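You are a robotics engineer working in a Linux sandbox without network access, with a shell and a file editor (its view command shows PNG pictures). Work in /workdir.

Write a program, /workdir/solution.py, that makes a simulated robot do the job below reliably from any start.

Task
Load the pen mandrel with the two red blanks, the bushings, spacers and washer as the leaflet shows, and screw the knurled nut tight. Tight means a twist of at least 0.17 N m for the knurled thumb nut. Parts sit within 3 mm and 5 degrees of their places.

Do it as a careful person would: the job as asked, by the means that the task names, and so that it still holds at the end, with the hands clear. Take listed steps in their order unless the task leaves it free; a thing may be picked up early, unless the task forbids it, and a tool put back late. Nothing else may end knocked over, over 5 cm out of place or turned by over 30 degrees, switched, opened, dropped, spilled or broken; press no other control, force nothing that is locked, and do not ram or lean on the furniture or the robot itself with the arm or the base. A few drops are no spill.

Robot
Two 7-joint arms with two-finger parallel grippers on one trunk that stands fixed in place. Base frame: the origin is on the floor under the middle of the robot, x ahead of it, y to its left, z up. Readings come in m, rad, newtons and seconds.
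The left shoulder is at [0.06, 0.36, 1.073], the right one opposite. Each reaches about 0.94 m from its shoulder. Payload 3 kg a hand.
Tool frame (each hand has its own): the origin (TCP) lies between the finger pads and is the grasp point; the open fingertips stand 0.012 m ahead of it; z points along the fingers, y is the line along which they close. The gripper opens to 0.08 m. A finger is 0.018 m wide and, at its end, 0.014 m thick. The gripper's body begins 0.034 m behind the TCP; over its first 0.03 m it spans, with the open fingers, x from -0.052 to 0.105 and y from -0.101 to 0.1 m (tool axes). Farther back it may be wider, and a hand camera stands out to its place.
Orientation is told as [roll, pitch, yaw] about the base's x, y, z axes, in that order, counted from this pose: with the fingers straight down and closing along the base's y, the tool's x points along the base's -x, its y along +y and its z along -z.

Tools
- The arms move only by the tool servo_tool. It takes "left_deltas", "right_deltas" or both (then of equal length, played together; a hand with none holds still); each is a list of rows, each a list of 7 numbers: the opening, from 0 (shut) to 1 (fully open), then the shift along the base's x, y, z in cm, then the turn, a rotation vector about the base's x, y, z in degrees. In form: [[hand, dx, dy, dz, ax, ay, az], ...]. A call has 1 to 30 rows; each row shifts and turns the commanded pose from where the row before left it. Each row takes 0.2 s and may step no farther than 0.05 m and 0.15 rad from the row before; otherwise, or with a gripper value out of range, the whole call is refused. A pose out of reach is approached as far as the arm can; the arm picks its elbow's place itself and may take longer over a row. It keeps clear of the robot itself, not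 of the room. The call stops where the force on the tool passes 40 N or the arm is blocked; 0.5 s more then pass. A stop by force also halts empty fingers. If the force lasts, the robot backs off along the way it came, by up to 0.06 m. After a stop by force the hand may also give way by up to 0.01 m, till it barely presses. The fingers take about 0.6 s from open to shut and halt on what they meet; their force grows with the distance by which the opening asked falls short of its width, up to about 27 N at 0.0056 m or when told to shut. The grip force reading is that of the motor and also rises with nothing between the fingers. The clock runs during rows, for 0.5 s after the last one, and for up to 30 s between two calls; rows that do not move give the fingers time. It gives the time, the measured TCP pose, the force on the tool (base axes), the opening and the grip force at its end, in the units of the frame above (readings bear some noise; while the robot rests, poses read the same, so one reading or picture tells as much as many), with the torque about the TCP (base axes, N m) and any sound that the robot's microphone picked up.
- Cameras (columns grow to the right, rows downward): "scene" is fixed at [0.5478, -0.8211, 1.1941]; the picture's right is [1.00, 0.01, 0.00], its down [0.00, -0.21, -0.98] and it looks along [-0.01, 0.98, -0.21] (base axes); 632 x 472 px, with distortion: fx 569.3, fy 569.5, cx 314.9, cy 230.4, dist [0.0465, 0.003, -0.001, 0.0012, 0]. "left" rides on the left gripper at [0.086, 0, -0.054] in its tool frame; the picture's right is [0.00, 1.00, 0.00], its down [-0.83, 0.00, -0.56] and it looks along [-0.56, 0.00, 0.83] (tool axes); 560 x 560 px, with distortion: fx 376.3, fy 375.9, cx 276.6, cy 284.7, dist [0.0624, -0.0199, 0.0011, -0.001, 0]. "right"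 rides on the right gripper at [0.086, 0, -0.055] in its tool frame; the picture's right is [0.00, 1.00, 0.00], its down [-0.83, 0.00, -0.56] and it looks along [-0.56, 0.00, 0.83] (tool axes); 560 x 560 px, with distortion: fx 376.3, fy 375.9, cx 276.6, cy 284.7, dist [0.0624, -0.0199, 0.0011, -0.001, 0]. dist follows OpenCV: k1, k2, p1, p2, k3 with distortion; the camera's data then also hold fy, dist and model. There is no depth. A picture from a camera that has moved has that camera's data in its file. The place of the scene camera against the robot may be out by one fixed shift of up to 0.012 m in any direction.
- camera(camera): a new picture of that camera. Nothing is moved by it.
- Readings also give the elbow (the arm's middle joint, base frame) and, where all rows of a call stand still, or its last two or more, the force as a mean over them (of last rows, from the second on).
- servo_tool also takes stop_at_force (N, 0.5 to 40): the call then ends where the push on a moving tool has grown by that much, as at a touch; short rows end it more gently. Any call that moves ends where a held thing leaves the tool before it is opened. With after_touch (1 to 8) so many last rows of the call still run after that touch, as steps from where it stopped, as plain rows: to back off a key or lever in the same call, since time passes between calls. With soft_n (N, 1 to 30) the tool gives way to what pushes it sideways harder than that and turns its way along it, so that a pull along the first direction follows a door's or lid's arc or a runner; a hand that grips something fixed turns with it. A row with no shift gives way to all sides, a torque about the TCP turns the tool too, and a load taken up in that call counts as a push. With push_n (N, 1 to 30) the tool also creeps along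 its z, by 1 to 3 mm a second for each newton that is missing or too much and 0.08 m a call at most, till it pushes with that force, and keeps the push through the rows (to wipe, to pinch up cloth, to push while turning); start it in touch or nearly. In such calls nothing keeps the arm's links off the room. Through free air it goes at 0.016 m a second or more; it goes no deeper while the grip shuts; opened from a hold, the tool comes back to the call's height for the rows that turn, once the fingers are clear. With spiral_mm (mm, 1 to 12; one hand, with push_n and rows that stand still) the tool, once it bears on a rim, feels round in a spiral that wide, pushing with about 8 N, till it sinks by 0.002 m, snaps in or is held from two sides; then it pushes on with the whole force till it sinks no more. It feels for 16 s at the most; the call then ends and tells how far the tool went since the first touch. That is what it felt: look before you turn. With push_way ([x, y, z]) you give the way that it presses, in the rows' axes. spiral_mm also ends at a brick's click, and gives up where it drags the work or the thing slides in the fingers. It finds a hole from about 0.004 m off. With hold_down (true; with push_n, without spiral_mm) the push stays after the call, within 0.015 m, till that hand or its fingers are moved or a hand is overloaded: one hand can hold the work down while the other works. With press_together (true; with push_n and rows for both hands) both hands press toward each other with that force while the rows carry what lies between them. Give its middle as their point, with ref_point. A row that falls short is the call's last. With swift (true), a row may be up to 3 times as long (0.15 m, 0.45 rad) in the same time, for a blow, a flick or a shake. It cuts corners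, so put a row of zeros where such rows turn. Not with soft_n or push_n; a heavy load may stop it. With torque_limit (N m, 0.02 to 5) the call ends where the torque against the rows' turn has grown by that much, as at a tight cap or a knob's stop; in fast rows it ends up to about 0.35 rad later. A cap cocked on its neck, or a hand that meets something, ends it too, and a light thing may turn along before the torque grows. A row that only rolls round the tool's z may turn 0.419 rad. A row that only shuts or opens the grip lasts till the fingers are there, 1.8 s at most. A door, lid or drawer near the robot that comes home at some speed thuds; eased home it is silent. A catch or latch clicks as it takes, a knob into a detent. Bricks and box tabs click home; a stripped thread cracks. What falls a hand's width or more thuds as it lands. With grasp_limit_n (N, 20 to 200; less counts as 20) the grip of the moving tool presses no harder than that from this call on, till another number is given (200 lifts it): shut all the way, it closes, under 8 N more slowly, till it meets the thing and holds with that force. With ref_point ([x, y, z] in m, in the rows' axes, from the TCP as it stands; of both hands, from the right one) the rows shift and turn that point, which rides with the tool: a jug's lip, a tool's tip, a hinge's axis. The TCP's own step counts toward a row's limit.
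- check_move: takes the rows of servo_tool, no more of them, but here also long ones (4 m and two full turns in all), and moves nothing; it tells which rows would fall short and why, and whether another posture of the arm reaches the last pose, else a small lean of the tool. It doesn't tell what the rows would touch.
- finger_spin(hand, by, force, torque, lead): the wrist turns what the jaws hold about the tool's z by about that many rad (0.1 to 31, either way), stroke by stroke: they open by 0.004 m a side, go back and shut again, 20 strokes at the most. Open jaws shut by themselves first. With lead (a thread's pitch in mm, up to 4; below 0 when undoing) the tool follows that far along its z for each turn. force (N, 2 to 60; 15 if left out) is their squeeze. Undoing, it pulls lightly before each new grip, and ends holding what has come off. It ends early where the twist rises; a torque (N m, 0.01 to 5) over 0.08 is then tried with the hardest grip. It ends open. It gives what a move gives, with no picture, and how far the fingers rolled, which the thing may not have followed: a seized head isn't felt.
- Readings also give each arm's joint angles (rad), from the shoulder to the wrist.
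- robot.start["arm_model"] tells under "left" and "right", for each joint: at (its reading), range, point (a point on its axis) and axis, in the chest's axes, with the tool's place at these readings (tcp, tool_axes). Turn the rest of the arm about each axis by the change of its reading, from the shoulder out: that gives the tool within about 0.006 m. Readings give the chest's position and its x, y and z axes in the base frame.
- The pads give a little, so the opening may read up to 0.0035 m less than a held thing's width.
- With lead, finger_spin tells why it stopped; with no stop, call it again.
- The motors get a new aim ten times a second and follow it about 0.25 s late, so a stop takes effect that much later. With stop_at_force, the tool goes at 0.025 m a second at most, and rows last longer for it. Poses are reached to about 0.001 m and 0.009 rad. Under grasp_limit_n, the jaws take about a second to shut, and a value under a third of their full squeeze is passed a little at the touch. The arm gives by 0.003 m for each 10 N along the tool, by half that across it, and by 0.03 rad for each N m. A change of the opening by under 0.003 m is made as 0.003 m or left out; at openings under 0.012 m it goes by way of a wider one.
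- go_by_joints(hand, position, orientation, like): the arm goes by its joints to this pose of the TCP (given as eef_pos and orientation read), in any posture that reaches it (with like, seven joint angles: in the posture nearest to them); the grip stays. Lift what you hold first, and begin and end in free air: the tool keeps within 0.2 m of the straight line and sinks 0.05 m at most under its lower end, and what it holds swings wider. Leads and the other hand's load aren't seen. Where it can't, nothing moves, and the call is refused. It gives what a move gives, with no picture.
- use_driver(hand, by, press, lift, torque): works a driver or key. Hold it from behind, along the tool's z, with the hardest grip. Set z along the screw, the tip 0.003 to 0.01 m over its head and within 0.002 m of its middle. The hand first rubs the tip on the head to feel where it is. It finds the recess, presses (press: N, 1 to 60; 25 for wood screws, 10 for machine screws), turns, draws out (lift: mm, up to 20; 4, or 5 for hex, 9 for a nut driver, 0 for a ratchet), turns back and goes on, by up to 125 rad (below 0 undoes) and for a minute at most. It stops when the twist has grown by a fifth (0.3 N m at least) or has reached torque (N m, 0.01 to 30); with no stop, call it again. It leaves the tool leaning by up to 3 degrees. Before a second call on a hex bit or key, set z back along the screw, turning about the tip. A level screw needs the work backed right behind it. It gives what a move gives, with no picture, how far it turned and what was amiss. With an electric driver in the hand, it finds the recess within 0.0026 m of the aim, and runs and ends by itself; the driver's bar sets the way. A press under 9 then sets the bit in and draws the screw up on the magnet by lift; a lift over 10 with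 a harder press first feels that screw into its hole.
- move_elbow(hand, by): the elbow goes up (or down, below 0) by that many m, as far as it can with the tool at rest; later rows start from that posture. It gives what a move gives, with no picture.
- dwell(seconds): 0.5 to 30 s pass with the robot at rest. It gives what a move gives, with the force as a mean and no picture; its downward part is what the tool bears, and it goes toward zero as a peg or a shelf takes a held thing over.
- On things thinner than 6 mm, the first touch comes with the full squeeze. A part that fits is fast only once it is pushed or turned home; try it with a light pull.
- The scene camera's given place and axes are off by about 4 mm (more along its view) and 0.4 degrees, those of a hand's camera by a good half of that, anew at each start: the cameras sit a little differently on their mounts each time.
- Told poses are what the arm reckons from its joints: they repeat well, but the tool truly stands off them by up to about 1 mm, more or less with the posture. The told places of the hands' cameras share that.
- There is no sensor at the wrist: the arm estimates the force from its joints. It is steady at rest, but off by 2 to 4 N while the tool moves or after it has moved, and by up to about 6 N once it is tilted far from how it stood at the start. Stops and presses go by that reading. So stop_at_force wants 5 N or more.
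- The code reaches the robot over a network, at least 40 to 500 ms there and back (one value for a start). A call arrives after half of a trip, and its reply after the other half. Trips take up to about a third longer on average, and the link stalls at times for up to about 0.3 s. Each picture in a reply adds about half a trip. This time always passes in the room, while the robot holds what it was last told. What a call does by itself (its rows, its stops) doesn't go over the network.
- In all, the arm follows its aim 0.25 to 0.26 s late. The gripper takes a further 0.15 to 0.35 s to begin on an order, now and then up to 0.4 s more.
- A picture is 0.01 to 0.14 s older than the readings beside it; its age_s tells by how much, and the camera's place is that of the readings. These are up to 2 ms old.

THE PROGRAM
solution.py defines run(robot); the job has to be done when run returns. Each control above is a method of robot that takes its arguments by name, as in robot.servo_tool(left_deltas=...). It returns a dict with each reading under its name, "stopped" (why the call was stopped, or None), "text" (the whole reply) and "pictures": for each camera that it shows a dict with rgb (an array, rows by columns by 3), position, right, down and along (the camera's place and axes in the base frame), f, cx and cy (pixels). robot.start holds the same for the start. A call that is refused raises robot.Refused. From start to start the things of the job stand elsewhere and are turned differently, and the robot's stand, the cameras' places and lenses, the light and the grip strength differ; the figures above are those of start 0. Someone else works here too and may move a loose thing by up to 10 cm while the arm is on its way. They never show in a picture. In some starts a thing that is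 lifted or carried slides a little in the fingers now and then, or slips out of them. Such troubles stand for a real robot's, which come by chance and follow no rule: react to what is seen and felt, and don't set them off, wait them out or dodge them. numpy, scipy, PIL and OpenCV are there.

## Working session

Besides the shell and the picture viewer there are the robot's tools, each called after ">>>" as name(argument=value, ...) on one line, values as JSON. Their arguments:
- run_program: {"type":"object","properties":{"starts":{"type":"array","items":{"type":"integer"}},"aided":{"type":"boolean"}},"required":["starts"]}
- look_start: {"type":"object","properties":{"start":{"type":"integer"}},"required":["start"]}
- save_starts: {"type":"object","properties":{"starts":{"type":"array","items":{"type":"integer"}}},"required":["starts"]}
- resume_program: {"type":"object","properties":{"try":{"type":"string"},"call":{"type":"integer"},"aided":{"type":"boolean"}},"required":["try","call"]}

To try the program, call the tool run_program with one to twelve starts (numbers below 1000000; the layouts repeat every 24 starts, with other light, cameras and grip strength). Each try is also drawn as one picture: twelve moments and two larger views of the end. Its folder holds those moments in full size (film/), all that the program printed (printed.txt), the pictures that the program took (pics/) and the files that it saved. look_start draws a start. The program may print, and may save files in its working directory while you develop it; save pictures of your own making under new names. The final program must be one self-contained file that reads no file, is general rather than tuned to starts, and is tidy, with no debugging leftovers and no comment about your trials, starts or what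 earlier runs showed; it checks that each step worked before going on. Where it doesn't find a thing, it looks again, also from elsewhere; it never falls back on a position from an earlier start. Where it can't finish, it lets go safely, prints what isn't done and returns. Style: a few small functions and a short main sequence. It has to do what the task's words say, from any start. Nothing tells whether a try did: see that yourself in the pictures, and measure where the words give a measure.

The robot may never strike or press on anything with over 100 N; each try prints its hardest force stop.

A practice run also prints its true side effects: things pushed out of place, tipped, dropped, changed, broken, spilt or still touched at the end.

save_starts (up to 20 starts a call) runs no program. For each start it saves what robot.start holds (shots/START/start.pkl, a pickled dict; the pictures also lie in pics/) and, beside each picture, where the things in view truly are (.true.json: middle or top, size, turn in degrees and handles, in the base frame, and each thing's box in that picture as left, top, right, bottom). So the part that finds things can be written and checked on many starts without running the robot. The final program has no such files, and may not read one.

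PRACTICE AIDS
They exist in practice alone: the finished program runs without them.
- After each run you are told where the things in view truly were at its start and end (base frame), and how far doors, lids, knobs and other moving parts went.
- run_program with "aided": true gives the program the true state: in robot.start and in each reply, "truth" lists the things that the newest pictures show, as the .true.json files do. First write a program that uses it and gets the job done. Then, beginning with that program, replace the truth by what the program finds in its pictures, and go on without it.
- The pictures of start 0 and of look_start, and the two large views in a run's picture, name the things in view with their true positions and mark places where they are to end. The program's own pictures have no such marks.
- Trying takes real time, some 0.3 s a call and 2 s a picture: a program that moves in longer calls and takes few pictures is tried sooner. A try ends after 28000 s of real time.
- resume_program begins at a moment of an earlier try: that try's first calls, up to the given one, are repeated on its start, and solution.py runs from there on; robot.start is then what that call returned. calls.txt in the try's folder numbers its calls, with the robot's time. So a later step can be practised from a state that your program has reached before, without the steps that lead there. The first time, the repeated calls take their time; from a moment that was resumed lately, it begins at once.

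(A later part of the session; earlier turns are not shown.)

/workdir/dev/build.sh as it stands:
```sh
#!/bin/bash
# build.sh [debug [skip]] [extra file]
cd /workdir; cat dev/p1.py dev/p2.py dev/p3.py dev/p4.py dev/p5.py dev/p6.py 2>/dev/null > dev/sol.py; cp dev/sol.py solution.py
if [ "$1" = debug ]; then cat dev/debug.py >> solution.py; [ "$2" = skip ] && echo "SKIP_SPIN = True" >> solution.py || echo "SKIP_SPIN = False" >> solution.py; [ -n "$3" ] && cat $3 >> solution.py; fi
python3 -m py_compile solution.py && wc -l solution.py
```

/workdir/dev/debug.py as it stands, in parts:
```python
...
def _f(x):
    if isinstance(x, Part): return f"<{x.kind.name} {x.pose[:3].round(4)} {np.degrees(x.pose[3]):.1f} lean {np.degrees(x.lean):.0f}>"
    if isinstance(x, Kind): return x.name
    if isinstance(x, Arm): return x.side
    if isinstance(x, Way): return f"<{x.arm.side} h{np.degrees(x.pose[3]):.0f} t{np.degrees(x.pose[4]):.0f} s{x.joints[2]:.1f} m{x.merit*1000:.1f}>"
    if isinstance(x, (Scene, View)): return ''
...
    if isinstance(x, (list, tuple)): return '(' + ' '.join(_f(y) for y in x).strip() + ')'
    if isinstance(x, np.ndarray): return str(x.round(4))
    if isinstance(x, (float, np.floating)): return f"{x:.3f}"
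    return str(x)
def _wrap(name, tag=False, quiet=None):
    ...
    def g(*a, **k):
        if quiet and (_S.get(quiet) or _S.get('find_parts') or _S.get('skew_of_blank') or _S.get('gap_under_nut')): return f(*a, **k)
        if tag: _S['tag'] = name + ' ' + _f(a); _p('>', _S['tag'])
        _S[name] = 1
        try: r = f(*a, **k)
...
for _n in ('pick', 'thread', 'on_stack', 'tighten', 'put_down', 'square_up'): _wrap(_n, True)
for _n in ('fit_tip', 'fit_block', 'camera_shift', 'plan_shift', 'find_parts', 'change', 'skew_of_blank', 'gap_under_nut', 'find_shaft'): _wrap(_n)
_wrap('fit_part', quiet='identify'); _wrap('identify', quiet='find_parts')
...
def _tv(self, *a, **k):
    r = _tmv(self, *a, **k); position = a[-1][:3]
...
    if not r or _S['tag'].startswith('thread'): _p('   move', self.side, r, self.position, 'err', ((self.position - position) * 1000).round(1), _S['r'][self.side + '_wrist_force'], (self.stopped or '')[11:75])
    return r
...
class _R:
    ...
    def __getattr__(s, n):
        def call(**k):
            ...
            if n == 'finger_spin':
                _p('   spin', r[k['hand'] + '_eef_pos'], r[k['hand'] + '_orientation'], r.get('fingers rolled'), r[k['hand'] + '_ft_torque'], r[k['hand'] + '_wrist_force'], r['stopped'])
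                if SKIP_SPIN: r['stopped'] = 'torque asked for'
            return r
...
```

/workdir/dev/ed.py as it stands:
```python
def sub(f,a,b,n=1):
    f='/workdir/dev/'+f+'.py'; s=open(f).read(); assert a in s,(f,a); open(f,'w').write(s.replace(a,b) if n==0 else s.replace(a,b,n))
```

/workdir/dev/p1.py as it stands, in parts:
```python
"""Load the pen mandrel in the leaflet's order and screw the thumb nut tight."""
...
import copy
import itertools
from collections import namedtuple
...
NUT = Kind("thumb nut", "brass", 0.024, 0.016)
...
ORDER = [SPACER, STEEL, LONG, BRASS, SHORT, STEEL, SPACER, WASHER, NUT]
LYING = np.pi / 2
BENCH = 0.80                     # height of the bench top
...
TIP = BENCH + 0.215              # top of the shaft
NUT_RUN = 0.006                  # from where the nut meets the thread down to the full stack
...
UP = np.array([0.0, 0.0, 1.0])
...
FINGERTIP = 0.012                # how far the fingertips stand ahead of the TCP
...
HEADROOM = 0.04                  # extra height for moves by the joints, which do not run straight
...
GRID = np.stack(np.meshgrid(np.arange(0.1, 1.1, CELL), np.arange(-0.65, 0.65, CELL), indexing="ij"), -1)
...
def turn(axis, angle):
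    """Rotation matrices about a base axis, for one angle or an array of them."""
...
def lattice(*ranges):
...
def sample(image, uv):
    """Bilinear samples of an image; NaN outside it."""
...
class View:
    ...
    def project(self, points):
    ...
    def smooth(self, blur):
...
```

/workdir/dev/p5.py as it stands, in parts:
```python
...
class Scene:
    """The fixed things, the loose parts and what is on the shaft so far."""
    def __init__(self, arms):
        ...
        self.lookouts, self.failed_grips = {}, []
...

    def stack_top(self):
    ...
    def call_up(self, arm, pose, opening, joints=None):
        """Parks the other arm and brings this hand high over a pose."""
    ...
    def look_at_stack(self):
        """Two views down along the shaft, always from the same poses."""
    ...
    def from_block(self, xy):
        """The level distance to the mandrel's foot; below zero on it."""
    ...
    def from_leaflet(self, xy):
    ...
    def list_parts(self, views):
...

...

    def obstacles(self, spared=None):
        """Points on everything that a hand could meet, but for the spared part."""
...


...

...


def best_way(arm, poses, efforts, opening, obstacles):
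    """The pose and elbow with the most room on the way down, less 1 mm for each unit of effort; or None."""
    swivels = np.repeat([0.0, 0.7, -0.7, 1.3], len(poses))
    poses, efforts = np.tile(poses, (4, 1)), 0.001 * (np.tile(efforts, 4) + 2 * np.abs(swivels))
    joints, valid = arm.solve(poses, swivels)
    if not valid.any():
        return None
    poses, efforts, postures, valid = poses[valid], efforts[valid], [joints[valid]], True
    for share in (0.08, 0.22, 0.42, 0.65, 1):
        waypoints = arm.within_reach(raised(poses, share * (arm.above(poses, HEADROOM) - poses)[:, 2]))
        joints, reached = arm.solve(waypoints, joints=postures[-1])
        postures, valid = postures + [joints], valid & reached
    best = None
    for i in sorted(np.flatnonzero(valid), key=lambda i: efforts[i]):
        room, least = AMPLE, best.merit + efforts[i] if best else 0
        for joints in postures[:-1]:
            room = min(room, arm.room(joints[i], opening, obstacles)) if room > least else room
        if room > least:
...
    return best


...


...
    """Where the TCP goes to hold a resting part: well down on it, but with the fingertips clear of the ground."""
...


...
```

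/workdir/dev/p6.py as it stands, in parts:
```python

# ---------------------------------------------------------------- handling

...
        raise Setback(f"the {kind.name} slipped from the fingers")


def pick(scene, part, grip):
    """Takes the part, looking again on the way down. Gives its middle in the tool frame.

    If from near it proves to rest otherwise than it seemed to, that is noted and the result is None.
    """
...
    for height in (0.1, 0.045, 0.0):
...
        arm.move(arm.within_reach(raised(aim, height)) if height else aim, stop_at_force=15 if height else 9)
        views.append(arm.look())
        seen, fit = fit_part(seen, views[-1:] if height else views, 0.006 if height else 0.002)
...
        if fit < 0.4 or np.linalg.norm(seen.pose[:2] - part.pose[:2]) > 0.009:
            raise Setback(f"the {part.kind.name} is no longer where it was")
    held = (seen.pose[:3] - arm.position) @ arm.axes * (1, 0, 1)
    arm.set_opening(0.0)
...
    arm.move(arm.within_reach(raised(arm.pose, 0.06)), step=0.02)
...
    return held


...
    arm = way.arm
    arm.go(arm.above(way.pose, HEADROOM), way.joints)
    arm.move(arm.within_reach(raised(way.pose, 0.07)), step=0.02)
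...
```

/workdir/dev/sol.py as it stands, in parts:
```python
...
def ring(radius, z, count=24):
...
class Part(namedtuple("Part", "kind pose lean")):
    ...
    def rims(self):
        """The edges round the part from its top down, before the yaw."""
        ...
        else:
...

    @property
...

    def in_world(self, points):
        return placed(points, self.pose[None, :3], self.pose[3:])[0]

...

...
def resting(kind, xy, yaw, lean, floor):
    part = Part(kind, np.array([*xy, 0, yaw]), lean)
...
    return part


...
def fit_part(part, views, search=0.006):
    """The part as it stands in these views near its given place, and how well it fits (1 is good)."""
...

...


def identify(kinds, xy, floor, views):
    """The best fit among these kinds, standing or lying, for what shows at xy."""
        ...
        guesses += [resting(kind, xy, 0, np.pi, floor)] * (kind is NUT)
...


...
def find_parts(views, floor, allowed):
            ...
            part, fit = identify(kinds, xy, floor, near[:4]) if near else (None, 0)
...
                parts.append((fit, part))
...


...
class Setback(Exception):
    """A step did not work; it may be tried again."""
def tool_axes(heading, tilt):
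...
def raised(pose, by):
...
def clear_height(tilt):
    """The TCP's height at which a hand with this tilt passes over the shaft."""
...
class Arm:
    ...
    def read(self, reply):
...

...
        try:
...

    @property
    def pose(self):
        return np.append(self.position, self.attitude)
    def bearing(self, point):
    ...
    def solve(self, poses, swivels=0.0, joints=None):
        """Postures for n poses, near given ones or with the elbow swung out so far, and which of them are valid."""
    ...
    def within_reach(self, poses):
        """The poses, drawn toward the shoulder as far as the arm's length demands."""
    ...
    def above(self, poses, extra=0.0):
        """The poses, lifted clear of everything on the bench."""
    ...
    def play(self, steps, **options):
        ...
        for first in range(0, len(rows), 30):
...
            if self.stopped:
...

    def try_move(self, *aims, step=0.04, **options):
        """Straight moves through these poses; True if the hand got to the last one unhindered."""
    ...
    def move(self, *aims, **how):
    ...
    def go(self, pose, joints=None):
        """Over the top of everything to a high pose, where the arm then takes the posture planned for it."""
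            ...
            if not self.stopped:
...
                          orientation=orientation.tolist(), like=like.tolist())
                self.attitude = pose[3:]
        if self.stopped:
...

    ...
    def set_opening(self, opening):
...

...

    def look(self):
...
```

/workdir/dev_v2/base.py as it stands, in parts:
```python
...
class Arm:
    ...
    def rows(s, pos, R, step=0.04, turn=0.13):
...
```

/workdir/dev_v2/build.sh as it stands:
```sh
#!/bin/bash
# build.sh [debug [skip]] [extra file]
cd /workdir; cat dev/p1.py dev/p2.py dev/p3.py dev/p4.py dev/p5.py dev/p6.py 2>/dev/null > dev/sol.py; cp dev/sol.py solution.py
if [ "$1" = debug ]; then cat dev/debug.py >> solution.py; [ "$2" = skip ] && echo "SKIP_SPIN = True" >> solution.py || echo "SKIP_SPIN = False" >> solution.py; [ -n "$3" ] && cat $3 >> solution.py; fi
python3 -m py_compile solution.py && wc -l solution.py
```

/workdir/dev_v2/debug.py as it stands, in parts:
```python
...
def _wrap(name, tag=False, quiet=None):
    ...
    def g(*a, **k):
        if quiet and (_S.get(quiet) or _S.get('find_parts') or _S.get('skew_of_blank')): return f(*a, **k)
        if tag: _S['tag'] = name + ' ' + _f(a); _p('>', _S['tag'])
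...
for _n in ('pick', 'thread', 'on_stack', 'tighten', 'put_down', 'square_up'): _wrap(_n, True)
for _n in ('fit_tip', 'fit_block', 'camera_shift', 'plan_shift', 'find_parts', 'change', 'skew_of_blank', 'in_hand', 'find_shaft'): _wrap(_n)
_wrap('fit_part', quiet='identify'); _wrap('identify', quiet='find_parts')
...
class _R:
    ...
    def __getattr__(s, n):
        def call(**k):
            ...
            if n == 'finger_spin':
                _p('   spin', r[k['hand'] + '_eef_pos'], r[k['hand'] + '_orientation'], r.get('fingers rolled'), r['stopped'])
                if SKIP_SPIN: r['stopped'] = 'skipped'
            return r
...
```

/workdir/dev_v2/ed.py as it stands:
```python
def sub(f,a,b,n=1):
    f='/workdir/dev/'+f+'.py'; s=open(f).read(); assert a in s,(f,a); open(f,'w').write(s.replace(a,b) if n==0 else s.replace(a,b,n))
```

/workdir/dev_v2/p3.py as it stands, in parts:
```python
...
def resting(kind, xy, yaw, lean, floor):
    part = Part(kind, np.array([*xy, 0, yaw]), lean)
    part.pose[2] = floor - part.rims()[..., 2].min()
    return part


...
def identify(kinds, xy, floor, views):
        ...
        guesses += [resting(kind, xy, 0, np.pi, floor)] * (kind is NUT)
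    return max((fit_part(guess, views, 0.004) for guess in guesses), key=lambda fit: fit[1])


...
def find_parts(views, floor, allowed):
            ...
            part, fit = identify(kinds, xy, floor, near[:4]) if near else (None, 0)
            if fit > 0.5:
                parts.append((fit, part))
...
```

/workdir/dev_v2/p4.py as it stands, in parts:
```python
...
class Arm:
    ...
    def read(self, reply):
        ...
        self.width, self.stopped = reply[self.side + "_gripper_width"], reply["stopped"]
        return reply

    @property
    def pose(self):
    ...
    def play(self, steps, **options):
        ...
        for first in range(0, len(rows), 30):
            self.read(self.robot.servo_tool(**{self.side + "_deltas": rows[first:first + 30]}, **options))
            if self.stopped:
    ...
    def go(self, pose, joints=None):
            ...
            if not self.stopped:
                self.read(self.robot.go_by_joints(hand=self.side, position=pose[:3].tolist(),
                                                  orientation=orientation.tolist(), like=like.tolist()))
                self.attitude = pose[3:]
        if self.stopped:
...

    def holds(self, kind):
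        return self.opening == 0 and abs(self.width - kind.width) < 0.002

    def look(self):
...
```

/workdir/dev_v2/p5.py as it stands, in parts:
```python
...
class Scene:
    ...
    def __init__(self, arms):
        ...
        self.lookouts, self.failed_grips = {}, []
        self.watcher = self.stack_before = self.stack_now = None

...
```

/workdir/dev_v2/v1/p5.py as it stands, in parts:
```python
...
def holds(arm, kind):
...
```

```bash
cd /workdir && cp -r dev dev_v2 2>/dev/null; python3 - <<'EOF'
import sys; sys.path.insert(0,'dev')
from ed import sub
s=open('dev/p5.py').read()
a=s.index('Way = namedtuple')
s=s[:a]+'''Way = namedtuple("Way", "arm pose joints opening merit")  # joints: the posture in which to begin, high over the pose
AMPLE = 0.012  # more room than this is worth no more effort
SLACK = 0.009  # how much wider than a part the jaws open
TILTS = {0: np.radians([0, 10, -10, 20, -20, -30, -40]), LYING: np.radians([-40, -30, -48, -20, -10, 0]), np.pi: []}


def best_way(arm, poses, efforts, opening, obstacles):
    """The pose and elbow with the most room on the way down, less 1 mm for each unit of effort; or None."""
    swivels = np.repeat([0.0, 0.7, -0.7, 1.3], len(poses))
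    poses, efforts = np.tile(poses, (4, 1)), 0.001 * (np.tile(efforts, 4) + 2 * np.abs(swivels))
    joints, valid = arm.solve(poses, swivels)
    if not valid.any():
        return None
    poses, efforts, postures, valid = poses[valid], efforts[valid], [joints[valid]], True
    for share in (0.08, 0.22, 0.42, 0.65, 1):
        waypoints = arm.within_reach(raised(poses, share * (arm.above(poses, HEADROOM) - poses)[:, 2]))
        joints, reached = arm.solve(waypoints, joints=postures[-1])
        postures, valid = postures + [joints], valid & reached
    best = None
    for i in sorted(np.flatnonzero(valid), key=lambda i: efforts[i]):
        room, least = AMPLE, best.merit + efforts[i] if best else 0
        for joints in postures[:-1]:
            room = min(room, arm.room(joints[i], opening, obstacles)) if room > least else room
        if room > least:
            best = Way(arm, poses[i], postures[-1][i], opening, room - efforts[i])
    return best


def roomiest(ways):
    return max(filter(None, ways), key=lambda way: way.merit, default=None)


def grip_pose(part, heading, tilt, ahead=0.0):
    """Where the TCP goes to hold a resting part: well down on it, but with the fingertips clear of the ground."""
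    lowest = part.floor + 0.0016 + FINGERTIP * np.cos(tilt) + 0.009 * abs(np.sin(tilt))
    x, y, z = part.pose[:3] + turn("z", heading) @ (ahead, 0, 0)
    return np.array([x, y, max(lowest, 2 * z - part.floor - 0.014), heading, tilt])


def way_to_part(scene, arm, part, tilt, period=None, ahead=0.0, by_ends=False):
    """The best grip with this tilt, or None. Grips like those that have failed here count as much effort."""
    period = period or (np.pi if part.lean == LYING else np.pi / 2 if part.kind.colour == "red" else np.radians(10))
    headings = arm.headings(part.pose, part.pose[3] + by_ends * np.pi / 2, period)
    if not len(headings):
        return None
    poses = np.array([grip_pose(part, heading, tilt, ahead) for heading in headings])
    efforts = np.abs(headings - arm.bearing(part.pose)) + 4 * np.linalg.norm(arm.position - part.pose[:3])
    efforts += 30 * max(0, part.pose[1] * arm.inward - 0.15)
    efforts += sum(8 * np.exp(-np.linalg.norm((poses - way.pose) * (60, 60, 0, 1, 1), axis=1))
                   for way in scene.failed_grips if way.arm is arm)
    span = part.kind.length if by_ends else part.kind.width
    return best_way(arm, poses, efforts, span + SLACK, scene.obstacles(part))


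def way_to_shaft(scene, arm, height, tilt, roll, yaw=0.0, period=np.pi / 12):
    """The best pose with the shaft between the fingers, headed near roll from the arm's own direction; or None."""
    poses = lattice(*zip(arm.tip[:2]), [height], arm.headings(arm.tip, yaw, period), [tilt])
    efforts = 2 * np.abs(poses[:, 3] - arm.bearing(arm.tip) - roll) + 4 * np.linalg.norm(arm.position - arm.tip)
    return best_way(arm, poses, efforts, 0.045, scene.obstacles())


def plan_loading(scene, parts):
    """A part, a grip on it and the way to stand it upright over the shaft in that same grip; or None."""
    plan, merit = None, -np.inf
    for part in parts:
        period = 2 * np.pi if part.lean and part.kind is NUT else None
        faces = (scene.yaw, np.pi / 2) if part.kind.colour == "red" else ()
        for (rank, tilt), arm in itertools.product(enumerate(TILTS[part.lean]), scene.lookouts):
            needed = merit + 0.002 * rank
            grip = needed < AMPLE - 0.001 and way_to_part(scene, arm, part, tilt, period)
            if grip and grip.merit > needed:
                roll = 0 if part.lean else grip.pose[3] - arm.bearing(grip.pose)
                goal = way_to_shaft(scene, arm, TIP + part.kind.length, tilt + part.lean, roll, *faces)
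                if goal:
                    plan, merit = (part, grip, goal, None), grip.merit - 0.002 * rank
    return plan


def free_places(scene, near):
    """Open places on the bench round the mandrel, best first."""
    cells, inside = GRID[::16, ::16].reshape(-1, 2), scene.inside[::16, ::16].ravel()
    gaps = [inside - 0.02, scene.from_block(cells), scene.from_leaflet(cells)]
    gaps += [np.linalg.norm(cells - part.pose[:2], axis=1) - part.kind.length / 2 for part in scene.parts]
    gap = np.min(gaps, 0)
    merit = np.minimum(gap, 0.06) - 0.08 * np.linalg.norm(cells - near, axis=1)
    return [cells[i] for i in np.argsort(-merit) if gap[i] > 0.022 and np.linalg.norm(cells[i] - scene.shaft) < 0.33]


def way_to_bench(scene, part, grip):
    """A way to set the part down where it can be loaded from, and how it will rest there; or None.

    An upside-down nut is set down on its side.
    """
    scene, arm, tumbles = copy.copy(scene), grip.arm, part.lean == np.pi
    scene.forget(part)
    for xy, swing in itertools.product(free_places(scene, part.pose[:2])[:20], range(4 if part.lean else 1)):
        headings = arm.headings(xy, grip.pose[3] + swing * np.pi / 4, np.pi if part.lean else np.pi / 6)
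        there = resting(part.kind, xy, 0, min(part.lean, LYING), BENCH)
        poses = np.array([grip_pose(there, heading, -0.86 if tumbles else grip.pose[4]) for heading in headings])
        goal = best_way(arm, poses, np.abs(headings - grip.pose[3]), grip.opening, scene.obstacles())
        if goal:
            there.pose[3] = goal.pose[3] + (np.pi if tumbles else part.pose[3] - grip.pose[3])
            plan = plan_loading(scene, [there])
            if plan and plan[1].merit > 0:
                return goal, there
    return None


def plan_shift(scene, parts):
    """For parts that can't be loaded from where they are: one of them, a grip, a way to set it down, its new rest."""
    options = itertools.product((0, 0.005, -0.005), parts, (False, True), np.radians([0, 22, -20, -40]), scene.arms)
    for ahead, part, by_ends, tilt, arm in options:
        if (part.lean == LYING or not by_ends) and (part.lean < np.pi or tilt > 0):
            grip = way_to_part(scene, arm, part, tilt, None, ahead, by_ends)
            landing = grip and way_to_bench(scene, part, grip)
            if landing:
                return part, grip, *landing
    raise Setback(f"no hand has room to take the {parts[0].kind.name}")
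'''
open('dev/p5.py','w').write(s)
sub('p5','''    def obstacles(self, spared''','''    def forget(self, part):
        self.parts = [other for other in self.parts if other is not part]

    def obstacles(self, spared''')
sub('p3','''    def in_world(self, points):''','''    @property
    def floor(self):
        return self.pose[2] + self.rims()[..., 2].min()

    def in_world(self, points):''')
sub('p3','''    part.pose[2] = floor - part.rims()[..., 2].min()
''','''    part.pose[2] = floor - part.floor
''')
sub('p3','''    return max((fit_part(guess, views, 0.004) for guess in guesses), key=lambda fit: fit[1])
''','''    return best_fit(guesses, views, 0.004)
''')
sub('p3','''def identify(''','''def best_fit(guesses, views, search):
    return max((fit_part(guess, views, search) for guess in guesses), key=lambda fit: fit[1])


def identify(''')
sub('p3','if fit > 0.5:','if fit > 0.55:')
sub('p4','''        return reply

    @property''','''
    def call(self, control, **arguments):
        try:
            self.read(control(**arguments))
        except self.robot.Refused as why:
            raise Setback(why) from why

    @property''')
sub('p4','''self.read(self.robot.servo_tool(**{self.side + "_deltas": rows[first:first + 30]}, **options))''','''self.call(self.robot.servo_tool, **{self.side + "_deltas": rows[first:first + 30]}, **options)''')
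sub('p4','''                self.read(self.robot.go_by_joints(hand=self.side, position=pose[:3].tolist(),
                                                  orientation=orientation.tolist(), like=like.tolist()))
''','''                self.call(self.robot.go_by_joints, hand=self.side, position=pose[:3].tolist(),
                          orientation=orientation.tolist(), like=like.tolist())
''')
sub('p4','''    def holds(self, kind):
        return self.opening == 0 and abs(self.width - kind.width) < 0.002
''','''    def holds(self):
        return self.opening == 0 and self.width > 0.006
''')
open('dev/p6.py','w').write('''

# ---------------------------------------------------------------- handling

def check_hold(arm, kind):
    if not arm.holds():
        raise Setback(f"the {kind.name} slipped from the fingers")


def pick(scene, part, grip):
    """Takes the part, looking again on the way down. Gives its middle in the tool frame.

    If from near it proves to rest otherwise than it seemed to, that is noted and the result is None.
    """
    arm, seen, views = grip.arm, part, []
    scene.call_up(arm, grip.pose, grip.opening, grip.joints)
    for height in (0.1, 0.045, 0.0):
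        aim = grip.pose + np.append(seen.pose - part.pose, 0)
        arm.move(arm.within_reach(raised(aim, height)) if height else aim, stop_at_force=15 if height else 9)
        views.append(arm.look())
        seen, fit = fit_part(seen, views[-1:] if height else views, 0.006 if height else 0.002)
        if len(views) == 2:
            other, other_fit = identify([part.kind], seen.pose[:2], part.floor, views)
            if other.lean != part.lean and other_fit > 0.6:
                scene.forget(part)
                return scene.parts.append(other)
        if fit < 0.4 or np.linalg.norm(seen.pose[:2] - part.pose[:2]) > 0.009:
            raise Setback(f"the {part.kind.name} is no longer where it was")
    held = (seen.pose[:3] - arm.position) @ arm.axes * (1, 0, 1)
    arm.set_opening(0.0)
    if abs(arm.width + SLACK - grip.opening) > 0.002:
        arm.set_opening(grip.opening)
        raise Setback(f"the fingers did not close squarely on the {part.kind.name}")
    arm.move(arm.within_reach(raised(arm.pose, 0.06)), step=0.02)
    check_hold(arm, part.kind)
    scene.forget(part)
    return held


def put_down(way):
    arm = way.arm
    arm.go(arm.above(way.pose, HEADROOM), way.joints)
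    arm.move(arm.within_reach(raised(way.pose, 0.07)), step=0.02)
    arm.move(raised(way.pose, 0.015), stop_at_force=12)
    arm.try_move(way.pose, step=0.002, stop_at_force=8)
    arm.set_opening(way.opening)


def thread(scene, goal, kind, held):
    """Brings the held part over the shaft's tip, lowers it until the shaft is well inside it, and lets go."""
    arm, attitude = goal.arm, goal.pose[3:]
    touch = np.append(arm.tip + kind.length / 2 * UP - tool_axes(*attitude) @ held, attitude)
    depth = 0.008 if kind is NUT else min(touch[2] - TIP + 0.022, TIP - scene.stack_top() - 0.002)
    passing = max(touch[2] + 0.022, clear_height(attitude[1])) - np.array([arm.position[2], touch[2]])
    arm.move(*arm.within_reach(raised(np.array([arm.pose, touch]), passing)), raised(touch, 0.014))
    for ahead, aside in [(0, 0), (2, 0), (-2, 0), (0, 1.5), (0, -1.5), (4, 0), (-4, 0)]:
        aim = touch + np.append(turn("z", attitude[0]) @ (ahead, aside, 0) / 1000, (0, 0))
        arm.try_move(raised(aim, 0.004), step=0.005, stop_at_force=10)
        check_hold(arm, kind)
        arm.try_move(raised(aim, -min(depth, 0.01)), step=0.002, stop_at_force=10 if kind is NUT else 14)
        if touch[2] - arm.position[2] > 0.004:
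            if kind is not NUT:
                arm.try_move(raised(arm.pose, touch[2] - depth - arm.position[2]), step=0.004, stop_at_force=20)
            return arm.set_opening(kind.width + SLACK)
    raise Setback(f"the {kind.name} did not go onto the shaft")


def bring(scene, kind):
    """Takes a part of this kind one step on: True if onto the shaft, False if only nearer to it."""
    parts = [part for part in scene.parts if part.kind is kind]
    if not parts:
        raise Setback(f"no {kind.name} is to be seen")
    part, grip, goal, there = plan_loading(scene, parts) or plan_shift(scene, parts)
    try:
        held = pick(scene, part, grip)
        if held is None:
            return False
        if there:
            put_down(goal)
            scene.parts.append(there)
        else:
            thread(scene, goal, kind, held)
        return not there
    except Setback:
        scene.failed_grips.append(grip)
        grip.arm.set_opening(grip.arm.opening)
        if grip.arm.holds():
            put_down(grip)
        raise


def on_stack(scene, kind, empty):
    """Whether the next place on the shaft looks otherwise now than in the views in which it was empty."""
    floor = scene.stack_top() + (NUT_RUN if kind is NUT else 0)
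    body = np.concatenate([ring(0.42 * kind.width, floor + share * kind.length) for share in (0.2, 0.45, 0.7, 0.95)])
    body[:, :2] += scene.watcher.tip[:2]
    before, after = (np.log([sample(view.smooth(1), view.project(body)) + 0.05 for view in views])
                     for views in (empty, scene.look_at_stack()))
    return change(before, after) > 0.25


def change(before, after):
    return np.linalg.norm(after - before, axis=-1).mean()


def load(scene, kind):
    """Gets the next part onto the stack, looking for it anew whenever something goes wrong."""
    empty = scene.stack_views
    for _ in range(10):
        try:
            if not bring(scene, kind):
                continue
        except Setback as why:
            print("Trying again:", why)
        if insist(on_stack, scene, kind, empty):
            return
        scene.list_parts(insist(scene.survey))
    raise Setback(f"the {kind.name} is not on the mandrel")


def skew_of_blank(scene, kind):
    """How far the top blank is turned from square with the mandrel's foot, in the newest views of the stack."""
    guesses = [resting(kind, scene.watcher.tip[:2], scene.yaw + off, 0, scene.stack_top()) for off in (0, 0.5, -0.5)]
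    blank, _ = best_fit(guesses, scene.stack_views, 0)
    return (blank.pose[3] - scene.yaw + np.pi / 4) % (np.pi / 2) - np.pi / 4


def square_up(scene, kind):
    """Turns the blank on the shaft, taking it from the side, until it stands square with the mandrel's foot."""
    for _ in range(4):
        skew = skew_of_blank(scene, kind)
        if abs(skew) < np.radians(2.2):
            return
        height = scene.stack_top() + kind.length - 0.012
        way = roomiest(way_to_shaft(scene, arm, height, tilt, 0, scene.yaw + skew / 2, np.pi / 2)
                       for arm in scene.lookouts for tilt in (1.05, 1.2))
        if not way:
            break
        half = np.array([0, 0, 0, skew / 2, 0])
        scene.call_up(way.arm, way.pose, way.opening, way.joints)
        way.arm.move(raised(way.pose, TIP + 0.03 - height), step=0.02)
        way.arm.move(way.pose, way.pose + half, stop_at_force=12)
        way.arm.set_opening(0.0)
        way.arm.try_move(np.append(way.arm.position, way.pose[3:] - half[3:]), stop_at_force=20)
        way.arm.set_opening(way.opening)
        way.arm.move(way.pose, raised(way.pose, TIP + 0.03 - height), step=0.02)
        scene.look_at_stack()
    raise Setback(f"the {kind.name} does not stand square")


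def gap_under_nut(scene):
    guesses = [resting(NUT, scene.watcher.tip[:2], 0, 0, scene.stack_top() + gap) for gap in np.arange(-2, 9) / 1000]
    return best_fit(guesses, scene.look_at_stack(), 0)[0].floor - scene.stack_top()


def tighten(scene):
    """Spins the nut down the thread until it stalls on the stack."""
    height = scene.stack_top() + gap_under_nut(scene) + NUT.length - 0.003
    way = roomiest(way_to_shaft(scene, arm, height, 0.0, 0.6 * arm.inward) for arm in scene.lookouts)
    if not way:
        raise Setback("no hand can turn the nut from above")
    arm = way.arm
    scene.call_up(arm, way.pose, NUT.width + SLACK, way.joints)
    arm.move(arm.above(way.pose))
    arm.move(raised(way.pose, 0.008), stop_at_force=10)
    arm.move(way.pose, stop_at_force=10)
    for _ in range(6):
        arm.call(arm.robot.finger_spin, hand=arm.side, by=31, lead=1.0, torque=0.35)
        if arm.stopped:
            break
    if "torque asked for" not in (arm.stopped or "") or gap_under_nut(scene) > 0.0025:
        raise Setback("the nut is not tight")


def insist(step, *arguments):
    """Does a step, and twice more if it does not work."""
    for _ in range(2):
        try:
            return step(*arguments)
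        except Setback as why:
            print("Trying again:", why)
    return step(*arguments)


def run(robot):
    scene = Scene([Arm(robot, "right"), Arm(robot, "left")])
    try:
        insist(scene.explore)
        for kind in ORDER:
            load(scene, kind)
            if kind.colour == "red":
                insist(square_up, scene, kind)
            if kind is NUT:
                insist(tighten, scene)
            scene.loaded.append(kind)
    except Setback as why:
        print("Not done:", why)
    for arm in scene.arms:
        with contextlib.suppress(Setback):
            insist(arm.park)
''')
sub('p1','import copy\n','import contextlib\nimport copy\n')
sub('p5','self.watcher = self.stack_before = self.stack_now = None','self.watcher = self.stack_views = None')
sub('p5','stack_now','stack_views',0)
sub('debug',"'in_hand', ","'gap_under_nut', ")
sub('debug',"r['stopped'] = 'skipped'","r['stopped'] = 'torque asked for'")
sub('debug',"_S.get('skew_of_blank')):","_S.get('skew_of_blank') or _S.get('gap_under_nut')):")
sub('debug',"r.get('fingers rolled'), r['stopped'])","r.get('fingers rolled'), r[k['hand'] + '_ft_torque'], r[k['hand'] + '_wrist_force'], r['stopped'])")
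sub('debug',"""    if not r or _S['tag']""","""    if _S.get('thread') and len(a) == 3: self.look()
    if not r or _S['tag']""")
sub('debug',"if isinstance(x, (list, tuple)):","if isinstance(x, list) and x and isinstance(x[0], View): return ''\n    if isinstance(x, (list, tuple)):")
EOF
dev/build.sh debug noskip; python3 dev/t_plan.py
```

```text
1176 solution.py
0 ['r0.0', 'l0.0'] 9 r60t10/10 l-30/10 l-32/9 {2} {2} {4} r20/10 l-50/10 {3} {3} {4} l-30/10 r100s0.6/4 l-10/10 r50/10
1 ['r0.0', 'l0.0'] 5 r60/10 l-40/10 l-46/10 {3} {4} {4} l-20/10 r21/9 {4} {4} {4} r70/5 r20s0.8/7 r0s0.6/8 r20/10
2 ['r0.0', 'l0.0'] 11 r20/10 l-30/10 l5/10 {2} {2} {4} r10/10 r28s0.6/9 {3} {3} {4} l-30/10 r110t10s0.6/0 r20s0.5/8 r40/8
3 ['r0.35', 'l0.0'] 8 l-150t10/7 l-50t10/9 l-36/10 {4} {3} {3} r10t20/10 r75t20/6 {4} {4} {4} l-70/9 r20t20/10 l10/9 r10t20/10
4 ['r0.0', 'l0.0'] 8 r70/9 l-30/10 l-14/10 {3} {3} {4} r40/10 l0/10 {4} {4} {4} r30t10/4 r30t10/10 r40/10 r70t20s0.6/8
5 ['r0.0', 'l0.0'] 9 r70/9 l-40/10 l-63/9 {3} {2} {4} r30/10 l-30/10 {3} {3} {4} r40/10 r90t10s0.9/5 r20/10 r20/10
6 ['r0.0', 'l0.0'] 4 r10/10 l-10/10 l-80/9 {3} {2} {4} r20/10 l8/10 {4} {3} {4} l-30/10 r50t10/9 r10/10 r40/10
7 ['r0.0', 'l0.0'] 9 r30/10 r80/10 r81/10 {3} {2} {3} l0/10 l37/10 {4} {4} {4} l-30t10/10 r30s0.8/5 l-20/10 r100t10s0.7/8
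8 ['r0.0', 'l0.0'] 8 r-10/9 l-20/10 l10/10 {3} {2} {4} r20/10 l-49/10 {3} {3} {4} r50t10/10 r0t10s0.5/8 r30/10 r10/10
9 ['r0.0', 'l0.0'] 5 r40/10 l-10/10 l11/9 {3} {3} {4} r20/10 l-9/10 {3} {3} {4} l-20/10 r10/10 l-40/10 r20/10
10 ['r0.0', 'l0.0'] 6 r10/10 l-40/10 l-85/-3 {2} {2} {4} r10/10 r94/9 {3} {3} {4} r30/10 r40/9 l-50/10 r70t10s1.0/6
11 ['r0.0', 'l0.0'] 5 r20/10 l-150/7 l-35/10 {4} {4} {4} l-20/10 l-46/9 {4} {4} {4} r60t10/9 r20t10/10 r50/10 r40/10
```

```bash
cd /workdir && python3 - <<'EOF'
import sys; sys.path.insert(0,'dev')
from ed import sub
sub('p4','''    def holds(self):''','''    def screw(self, lead, torque):
        """Turns what is between the upright fingers by up to five turns; True once it resists with this torque."""
        roll = self.joints[6]
        self.call(self.robot.finger_spin, hand=self.side, by=31, lead=lead, torque=torque)
        self.attitude = self.attitude + ((roll - self.joints[6]) * self.inward, 0)
        return "torque asked for" in (self.stopped or "")

    def holds(self):''')
sub('p6','''    for _ in range(6):
        arm.call(arm.robot.finger_spin, hand=arm.side, by=31, lead=1.0, torque=0.35)
        if arm.stopped:
            break
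    if "torque asked for" not in (arm.stopped or "") or gap_under_nut(scene) > 0.0025:
''','''    if not any(arm.screw(PITCH, TWIST) for _ in range(5)) or gap_under_nut(scene) > 0.0025:
''')
sub('p1','''BLOCK = (''','''PITCH, TWIST = 1.0, 0.35         # mm a turn; N m, enough over the 0.17 asked to cover the reading's error
BLOCK = (''')
EOF
dev/build.sh debug noskip
cat > dev/sum.sh <<'EOF'
#!/bin/bash
# sum.sh NNN : short digest of a batch
cd /workdir
for d in $(ls -dv runs/$1_*); do echo "== $d"; grep -E "SETBACK|False|heard [^t]|spin|plan_shift|END|out of reach" $d/dbg.txt | cut -c1-${2:-170}
echo "  change:" $(grep "change =" $d/dbg.txt | awk '{printf "%.2f ", $NF}') " skew:" $(grep "skew_of_blank =" $d/dbg.txt | awk '{printf "%.1f ", $NF*57.3}') " gap:" $(grep "gap_under_nut =" $d/dbg.txt | awk '{printf "%s ", $NF}'); done
EOF
chmod +x dev/sum.sh
```

```text
1180 solution.py
```

>>> run_program(starts=[5,9,10,4], aided=true)

```text
start 5: the program ran to its end; ended at 1194 s after 410 calls; force stops 0; side effects: none; picture: runs/015_start5/film.png
truly, at the start (base frame, m): black spacer middle [0.701, -0.026, 0.807], turned 24.0 degrees; steel bushing middle [0.528, -0.009, 0.806], turned 142.0 degrees; long drilled blank middle [0.573, -0.046, 0.826], turned 117.0 degrees; brass bushing middle [0.654, -0.062, 0.806], turned -130.0 degrees; short drilled blank middle [0.477, 0.176, 0.819], turned -30.0 degrees; steel bushing middle [0.477, 0.106, 0.806], turned -100.0 degrees; black spacer middle [0.659, 0.014, 0.807], turned -120.0 degrees; thick white washer middle [0.789, -0.113, 0.804], turned -4.0 degrees; knurled thumb nut middle [0.717, -0.07, 0.808], turned 54.0 degrees
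truly, at the end (base frame, m): black spacer middle [0.566, 0.071, 0.847], turned 42.0 degrees; steel bushing middle [0.566, 0.071, 0.974], turned 147.0 degrees; long drilled blank middle [0.566, 0.071, 0.892], turned 136.0 degrees; brass bushing middle [0.566, 0.071, 0.924], turned -120.0 degrees; short drilled blank middle [0.566, 0.071, 0.949], turned -45.0 degrees; steel bushing middle [0.566, 0.071, 0.86], turned -82.0 degrees; black spacer middle [0.566, 0.071, 0.987], turned -108.0 degrees; thick white washer middle [0.566, 0.071, 0.998], turned 18.0 degrees; knurled thumb nut middle [0.566, 0.071, 1.011], turned 35.0 degrees
truly, parts that move: start button slides from 0 (shut) to 4 (open) mm: -0 at the start, -0 to -0 on the way, -0 at the end; stop button slides from 0 (shut) to 4 (open) mm: -0 at the start, -0 to -0 on the way, -0 at the end; direction switch turns from 0 (shut) to 80 (open) degrees: 0 at the start, 0 to 0 on the way, 0 at the end; speed dial turns from 0 (shut) to 270 (open) degrees: 60 at the start, 60 to 60 on the way, 60 at the end
Trying again: the steel bushing is no longer where it was
Trying again: the right hand did not get to its aim: stopped in row 4 (right hand): the held thing left the tool; the commanded pose is now the measured one
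Trying again: the nut is not tight

start 9: the program ran to its end; ended at 924 s after 436 calls; force stops 0; side effects: none; picture: runs/015_start9/film.png
truly, at the start (base frame, m): black spacer middle [0.715, -0.221, 0.807], turned -123.0 degrees; steel bushing middle [0.374, 0.248, 0.806], turned 47.0 degrees; long drilled blank middle [0.37, 0.186, 0.826], turned -79.0 degrees; brass bushing middle [0.666, -0.175, 0.806], turned 49.0 degrees; short drilled blank middle [0.423, 0.133, 0.819], turned 81.0 degrees; steel bushing middle [0.432, 0.29, 0.806], turned 42.0 degrees; black spacer middle [0.454, -0.009, 0.807], turned 81.0 degrees; thick white washer middle [0.421, 0.056, 0.804], turned 62.0 degrees; knurled thumb nut middle [0.678, -0.116, 0.808], turned 142.0 degrees; mandrel leaflet middle [0.742, 0.105, 0.923], turned -44.0 degrees
truly, at the end (base frame, m): black spacer middle [0.53, 0.035, 0.987], turned -88.0 degrees; steel bushing middle [0.53, 0.035, 0.974], turned 33.0 degrees; long drilled blank middle [0.53, 0.035, 0.892], turned -44.0 degrees; brass bushing middle [0.53, 0.035, 0.924], turned 75.0 degrees; short drilled blank middle [0.53, 0.035, 0.949], turned 46.0 degrees; black spacer middle [0.53, 0.035, 0.847], turned 78.0 degrees; thick white washer middle [0.53, 0.035, 0.998], turned 52.0 degrees; knurled thumb nut middle [0.53, 0.035, 1.011], turned 138.0 degrees
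truly, parts that move: start button slides from 0 (shut) to 4 (open) mm: -0 at the start, -0 to -0 on the way, -0 at the end; stop button slides from 0 (shut) to 4 (open) mm: -0 at the start, -0 to -0 on the way, -0 at the end; direction switch turns from 0 (shut) to 80 (open) degrees: 0 at the start, 0 to 0 on the way, 0 at the end
Trying again: the steel bushing is no longer where it was
Trying again: the right hand did not get to its aim: stopped in row 4 (right hand): the held thing left the tool; the commanded pose is now the measured one

start 10: the program ran to its end; ended at 1313 s after 334 calls; force stops 0; side effects: none; picture: runs/015_start10/film.png
truly, at the start (base frame, m): black spacer middle [0.655, -0.225, 0.807], turned -162.0 degrees; steel bushing middle [0.517, -0.14, 0.806], turned 135.0 degrees; long drilled blank middle [0.504, -0.027, 0.826], turned -85.0 degrees; brass bushing middle [0.738, -0.229, 0.806], turned 73.0 degrees; short drilled blank middle [0.572, -0.18, 0.819], turned -176.0 degrees; steel bushing middle [0.377, 0.09, 0.806], turned -101.0 degrees; black spacer middle [0.836, -0.273, 0.807], turned 53.0 degrees; thick white washer middle [0.451, -0.067, 0.804], turned 57.0 degrees; knurled thumb nut middle [0.675, -0.161, 0.808], turned -32.0 degrees
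truly, at the end (base frame, m): black spacer middle [0.565, -0.071, 0.847], turned -144.0 degrees; steel bushing middle [0.566, -0.07, 0.974], turned 119.0 degrees; long drilled blank middle [0.566, -0.07, 0.892], turned -135.0 degrees; brass bushing middle [0.566, -0.07, 0.924], turned 89.0 degrees; short drilled blank middle [0.566, -0.07, 0.949], turned -135.0 degrees; steel bushing middle [0.566, -0.07, 0.86], turned 23.0 degrees; black spacer middle [0.566, -0.071, 0.987], turned 71.0 degrees; thick white washer middle [0.566, -0.07, 0.998], turned 45.0 degrees; knurled thumb nut middle [0.566, -0.07, 1.011], turned -55.0 degrees
Trying again: the nut is not tight

start 4: the program ran to its end; ended at 773 s after 350 calls; force stops 0; side effects: none; picture: runs/015_start4/film.png
truly, at the start (base frame, m): black spacer middle [0.851, -0.101, 0.807], turned 38.0 degrees; steel bushing middle [0.48, 0.165, 0.806], turned -136.0 degrees; long drilled blank middle [0.458, 0.236, 0.826], turned 166.0 degrees; brass bushing middle [0.526, 0.051, 0.806], turned -6.0 degrees; short drilled blank middle [0.585, 0.112, 0.819], turned -90.0 degrees; steel bushing middle [0.618, -0.003, 0.806], turned 130.0 degrees; black spacer middle [0.638, -0.04, 0.807], turned -88.0 degrees; thick white washer middle [0.583, 0.022, 0.804], turned -24.0 degrees; knurled thumb nut middle [0.772, -0.04, 0.808], turned -46.0 degrees
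truly, at the end (base frame, m): black spacer middle [0.672, 0.036, 0.987], turned 51.0 degrees; long drilled blank middle [0.672, 0.036, 0.892], turned 135.0 degrees; brass bushing middle [0.672, 0.036, 0.924], turned -6.0 degrees; short drilled blank middle [0.672, 0.036, 0.949], turned -45.0 degrees; steel bushing middle [0.672, 0.036, 0.974], turned 124.0 degrees; black spacer middle [0.672, 0.036, 0.847], turned -23.0 degrees; thick white washer middle [0.672, 0.036, 0.998], turned -33.0 degrees; knurled thumb nut middle [0.672, 0.036, 1.011], turned -60.0 degrees
Trying again: the short blank is no longer where it was
```

```bash
cd /workdir && dev/sum.sh 015 260
```

```text
== runs/015_start4
[166 307.2] SETBACK in pick the short blank is no longer where it was
[174 317.6]   on_stack = False
[337 655.4]    spin [0.6717, 0.0355, 1.0208] [0.007, -0.003, -1.321] 18.326 [-0.02, -0.07, -0.06] [0.0, -0.3, -0.2] None
[338 717.9]    spin [0.6719, 0.0355, 1.0191] [-0.009, -0.006, -1.323] 15.708 [-0.11, -0.19, -0.03] [-0.8, 1.7, -0.7] None
[339 756.2]    spin [0.6727, 0.0355, 1.019] [0.0, 0.003, -0.04] 4.939 [0.02, -0.02, -0.01] [-0.1, -1.4, -1.6] the twist at the wrist rose to the torque asked for
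[350 773.3] END real 742 cpu 39
  change: 1.41 0.89 1.11 0.95 0.05 1.51 0.93 1.75 0.84 1.67  skew: -0.4 -0.5  gap: 0.006 0.000
== runs/015_start5
[82 158.7] SETBACK in pick the steel bushing is no longer where it was
[91 174.1]   on_stack = False
[153 304.4]    move right False [ 0.5733 -0.0456  0.8936] err [ 0.   0.1 -4.7] [0.2, -0.5, -2.3] row 4 (right hand): the held thing left the tool; the commanded 
[153 304.4] SETBACK in pick the right hand did not get to its aim: stopped in row 4 (right hand): the held thing left the tool; the commanded pose is now the measured one
[162 316.4]   on_stack = False
[377 783.8]    spin [0.566, 0.0703, 1.0188] [-0.009, 0.0, -1.141] 18.151 [0.02, 0.12, 0.0] [0.6, -0.5, -0.5] None
[378 845.0]    spin [0.5654, 0.071, 1.0161] [0.002, 0.008, -1.152] 15.708 [0.21, 0.14, -0.09] [1.0, -2.1, -1.1] None
[379 881.9]    spin [0.5653, 0.0709, 1.0151] [0.0, 0.007, -0.475] 5.411 [0.08, 0.21, -0.05] [1.5, -0.9, -0.3] it turns too hard, or the strokes slip, at about 0.32 N m
[380 948.8]    spin [0.5648, 0.0719, 1.0151] [0.0, 0.007, -0.977] 16.232 [0.0, 0.09, -0.12] [0.9, -0.7, -1.9] None
[381 987.5]    spin [0.5651, 0.0702, 1.0137] [0.002, -0.014, 0.459] 4.294 [0.06, -0.06, -0.07] [0.0, -0.9, -0.4] it turns too hard, or the strokes slip, at about 0.31 N m
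[381 987.5] SETBACK in tighten the nut is not tight
[397 1069.0]    spin [0.5664, 0.0691, 1.0152] [0.0, -0.007, -1.11] 15.01 [0.25, 0.02, -0.15] [-0.3, -1.9, -1.3] None
[398 1135.6]    spin [0.5663, 0.0694, 1.0148] [0.0, -0.004, -1.089] 15.708 [0.11, 0.05, -0.13] [-0.4, -0.7, -2.4] None
[399 1174.8]    spin [0.5661, 0.0705, 1.0149] [0.0, 0.007, -0.106] 4.73 [0.04, -0.05, -0.07] [-0.2, -0.6, -0.1] the twist at the wrist rose to the torque asked for
[410 1194.0] END real 1298 cpu 59
  change: 1.48 0.09 0.93 0.20 1.04 0.88 1.36 0.73 1.59 0.80 1.70  skew: 1.8 1.1  gap: 0.006 0.000 0.000
== runs/015_start9
[85 149.7] SETBACK in pick the steel bushing is no longer where it was
[96 168.6]   on_stack = False
[173 319.0]    move left False [0.5307 0.0354 1.0359] err [ 0.1  0.1 42.9] [-1.3, -1.2, -2.3] row 6 (left hand): the force on the tool changed by as much as w
[241 441.9]    move right False [0.423  0.1346 0.8818] err [ 0.   0.1 -2.9] [2.0, 0.1, 0.6] row 4 (right hand): the held thing left the tool; the commanded 
[241 441.9] SETBACK in pick the right hand did not get to its aim: stopped in row 4 (right hand): the held thing left the tool; the commanded pose is now the measured one
[249 452.7]   on_stack = False
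[423 807.1]    spin [0.5306, 0.0351, 1.0194] [-0.002, 0.011, -1.15] 18.151 [-0.22, -0.06, -0.09] [-0.9, 0.8, 0.7] None
[424 869.2]    spin [0.5303, 0.0353, 1.0163] [0.008, 0.009, -0.981] 15.533 [-0.14, 0.06, -0.06] [-0.4, 0.4, -0.4] None
[425 906.3]    spin [0.53, 0.0349, 1.0157] [0.0, -0.01, 0.827] 4.416 [-0.29, 0.13, -0.18] [0.3, 0.8, -0.4] the twist at the wrist rose to the torque asked for
[436 923.5] END real 821 cpu 47
  change: 1.61 0.09 1.06 1.33 0.91 0.09 1.48 0.71 1.52 0.78 1.46  skew: 9.6 0.9 0.9  gap: 0.006 0.001
== runs/015_start10
[170 353.8]    move right False [ 0.5659 -0.07    1.0371] err [-0.5  0.5  8.3] [-0.4, -0.5, 1.2] row 8 (right hand): the force on the tool changed by as much as 
[173 359.7]    move right False [ 0.5654 -0.0696  1.0228] err [-0.1  0.  29.8] [1.4, -0.5, 0.8] row 5 (right hand): the force on the tool changed by as much as 
[275 567.5]    move right False [ 0.566  -0.0699  1.0238] err [-0.4  0.3  2. ] [-0.5, -0.7, 2.1] row 7 (right hand): the force on the tool changed by as much as 
[299 668.1]    spin [0.566, -0.0707, 1.0188] [-0.01, -0.003, -1.232] 17.977 [0.1, -0.18, 0.06] [-1.1, -0.4, 0.6] None
[300 729.7]    spin [0.5658, -0.0699, 1.0168] [-0.008, 0.005, -1.238] 15.708 [0.14, 0.01, 0.1] [0.3, -1.8, 0.5] None
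[301 791.3]    spin [0.5665, -0.0709, 1.0163] [0.002, 0.005, -0.317] 9.547 [0.05, -0.19, 0.02] [-0.3, -0.3, 0.9] None
[302 859.9]    spin [0.5659, -0.0695, 1.0155] [0.0, 0.01, -1.194] 16.581 [0.23, -0.19, 0.06] [-0.1, -2.1, 0.7] None
[303 928.7]    spin [0.5657, -0.0701, 1.0151] [0.002, 0.005, -1.203] 15.708 [-0.04, -0.08, -0.01] [0.7, -0.1, 0.9] None
[303 928.7] SETBACK in tighten the nut is not tight
[319 1022.3]    spin [0.5658, -0.0701, 1.0154] [0.0, -0.01, -1.129] 17.628 [0.16, -0.33, -0.07] [-1.1, -1.5, 1.0] None
[320 1086.9]    spin [0.5664, -0.0707, 1.0157] [0.0, -0.009, -1.123] 15.708 [0.02, -0.1, -0.03] [-0.8, 0.1, 0.2] None
[321 1152.7]    spin [0.5661, -0.0715, 1.0143] [0.0, -0.003, -1.124] 15.708 [-0.13, 0.14, -0.13] [-0.6, 1.0, -0.5] None
[322 1219.1]    spin [0.5662, -0.0716, 1.014] [0.0, -0.009, -1.124] 15.708 [0.1, -0.37, -0.06] [-1.0, -0.9, -0.9] None
[323 1292.5]    spin [0.5631, -0.0702, 1.0144] [0.0, -0.002, -0.136] 14.155 [0.3, 0.08, 0.04] [0.8, -2.3, 1.7] the twist at the wrist rose to the torque asked for
[334 1312.7] END real 1641 cpu 32
  change: 1.46 0.90 1.03 0.86 1.60 0.81 1.76 0.80 1.68  skew: 0.2 1.0  gap: 0.006 0.000 0.000
```

```bash
cd /workdir
cp solution.py tmp/keep.py; cat > solution.py <<'EOF'
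def nut(robot):
    r=robot.camera(camera='scene')
    return [t for t in r['truth'] if 'nut' in t['name']]
def run(robot):
    print(nut(robot))
    for tq,by in ((0.1,31),(0.17,3),(0.25,3),(0.28,3),(0.6,3)):
        r=robot.finger_spin(hand='right',by=by,lead=1.0,torque=tq,force=60)
        n=nut(robot)
        print(tq,r['time_s'],r['fingers rolled'],r['stopped'],r['right_ft_torque'],r['right_eef_pos'],[(t['yaw'],t['centre']) for t in n], r.get('heard'))
    print(r['text'][-600:])
EOF
```

```text
(no output)
```

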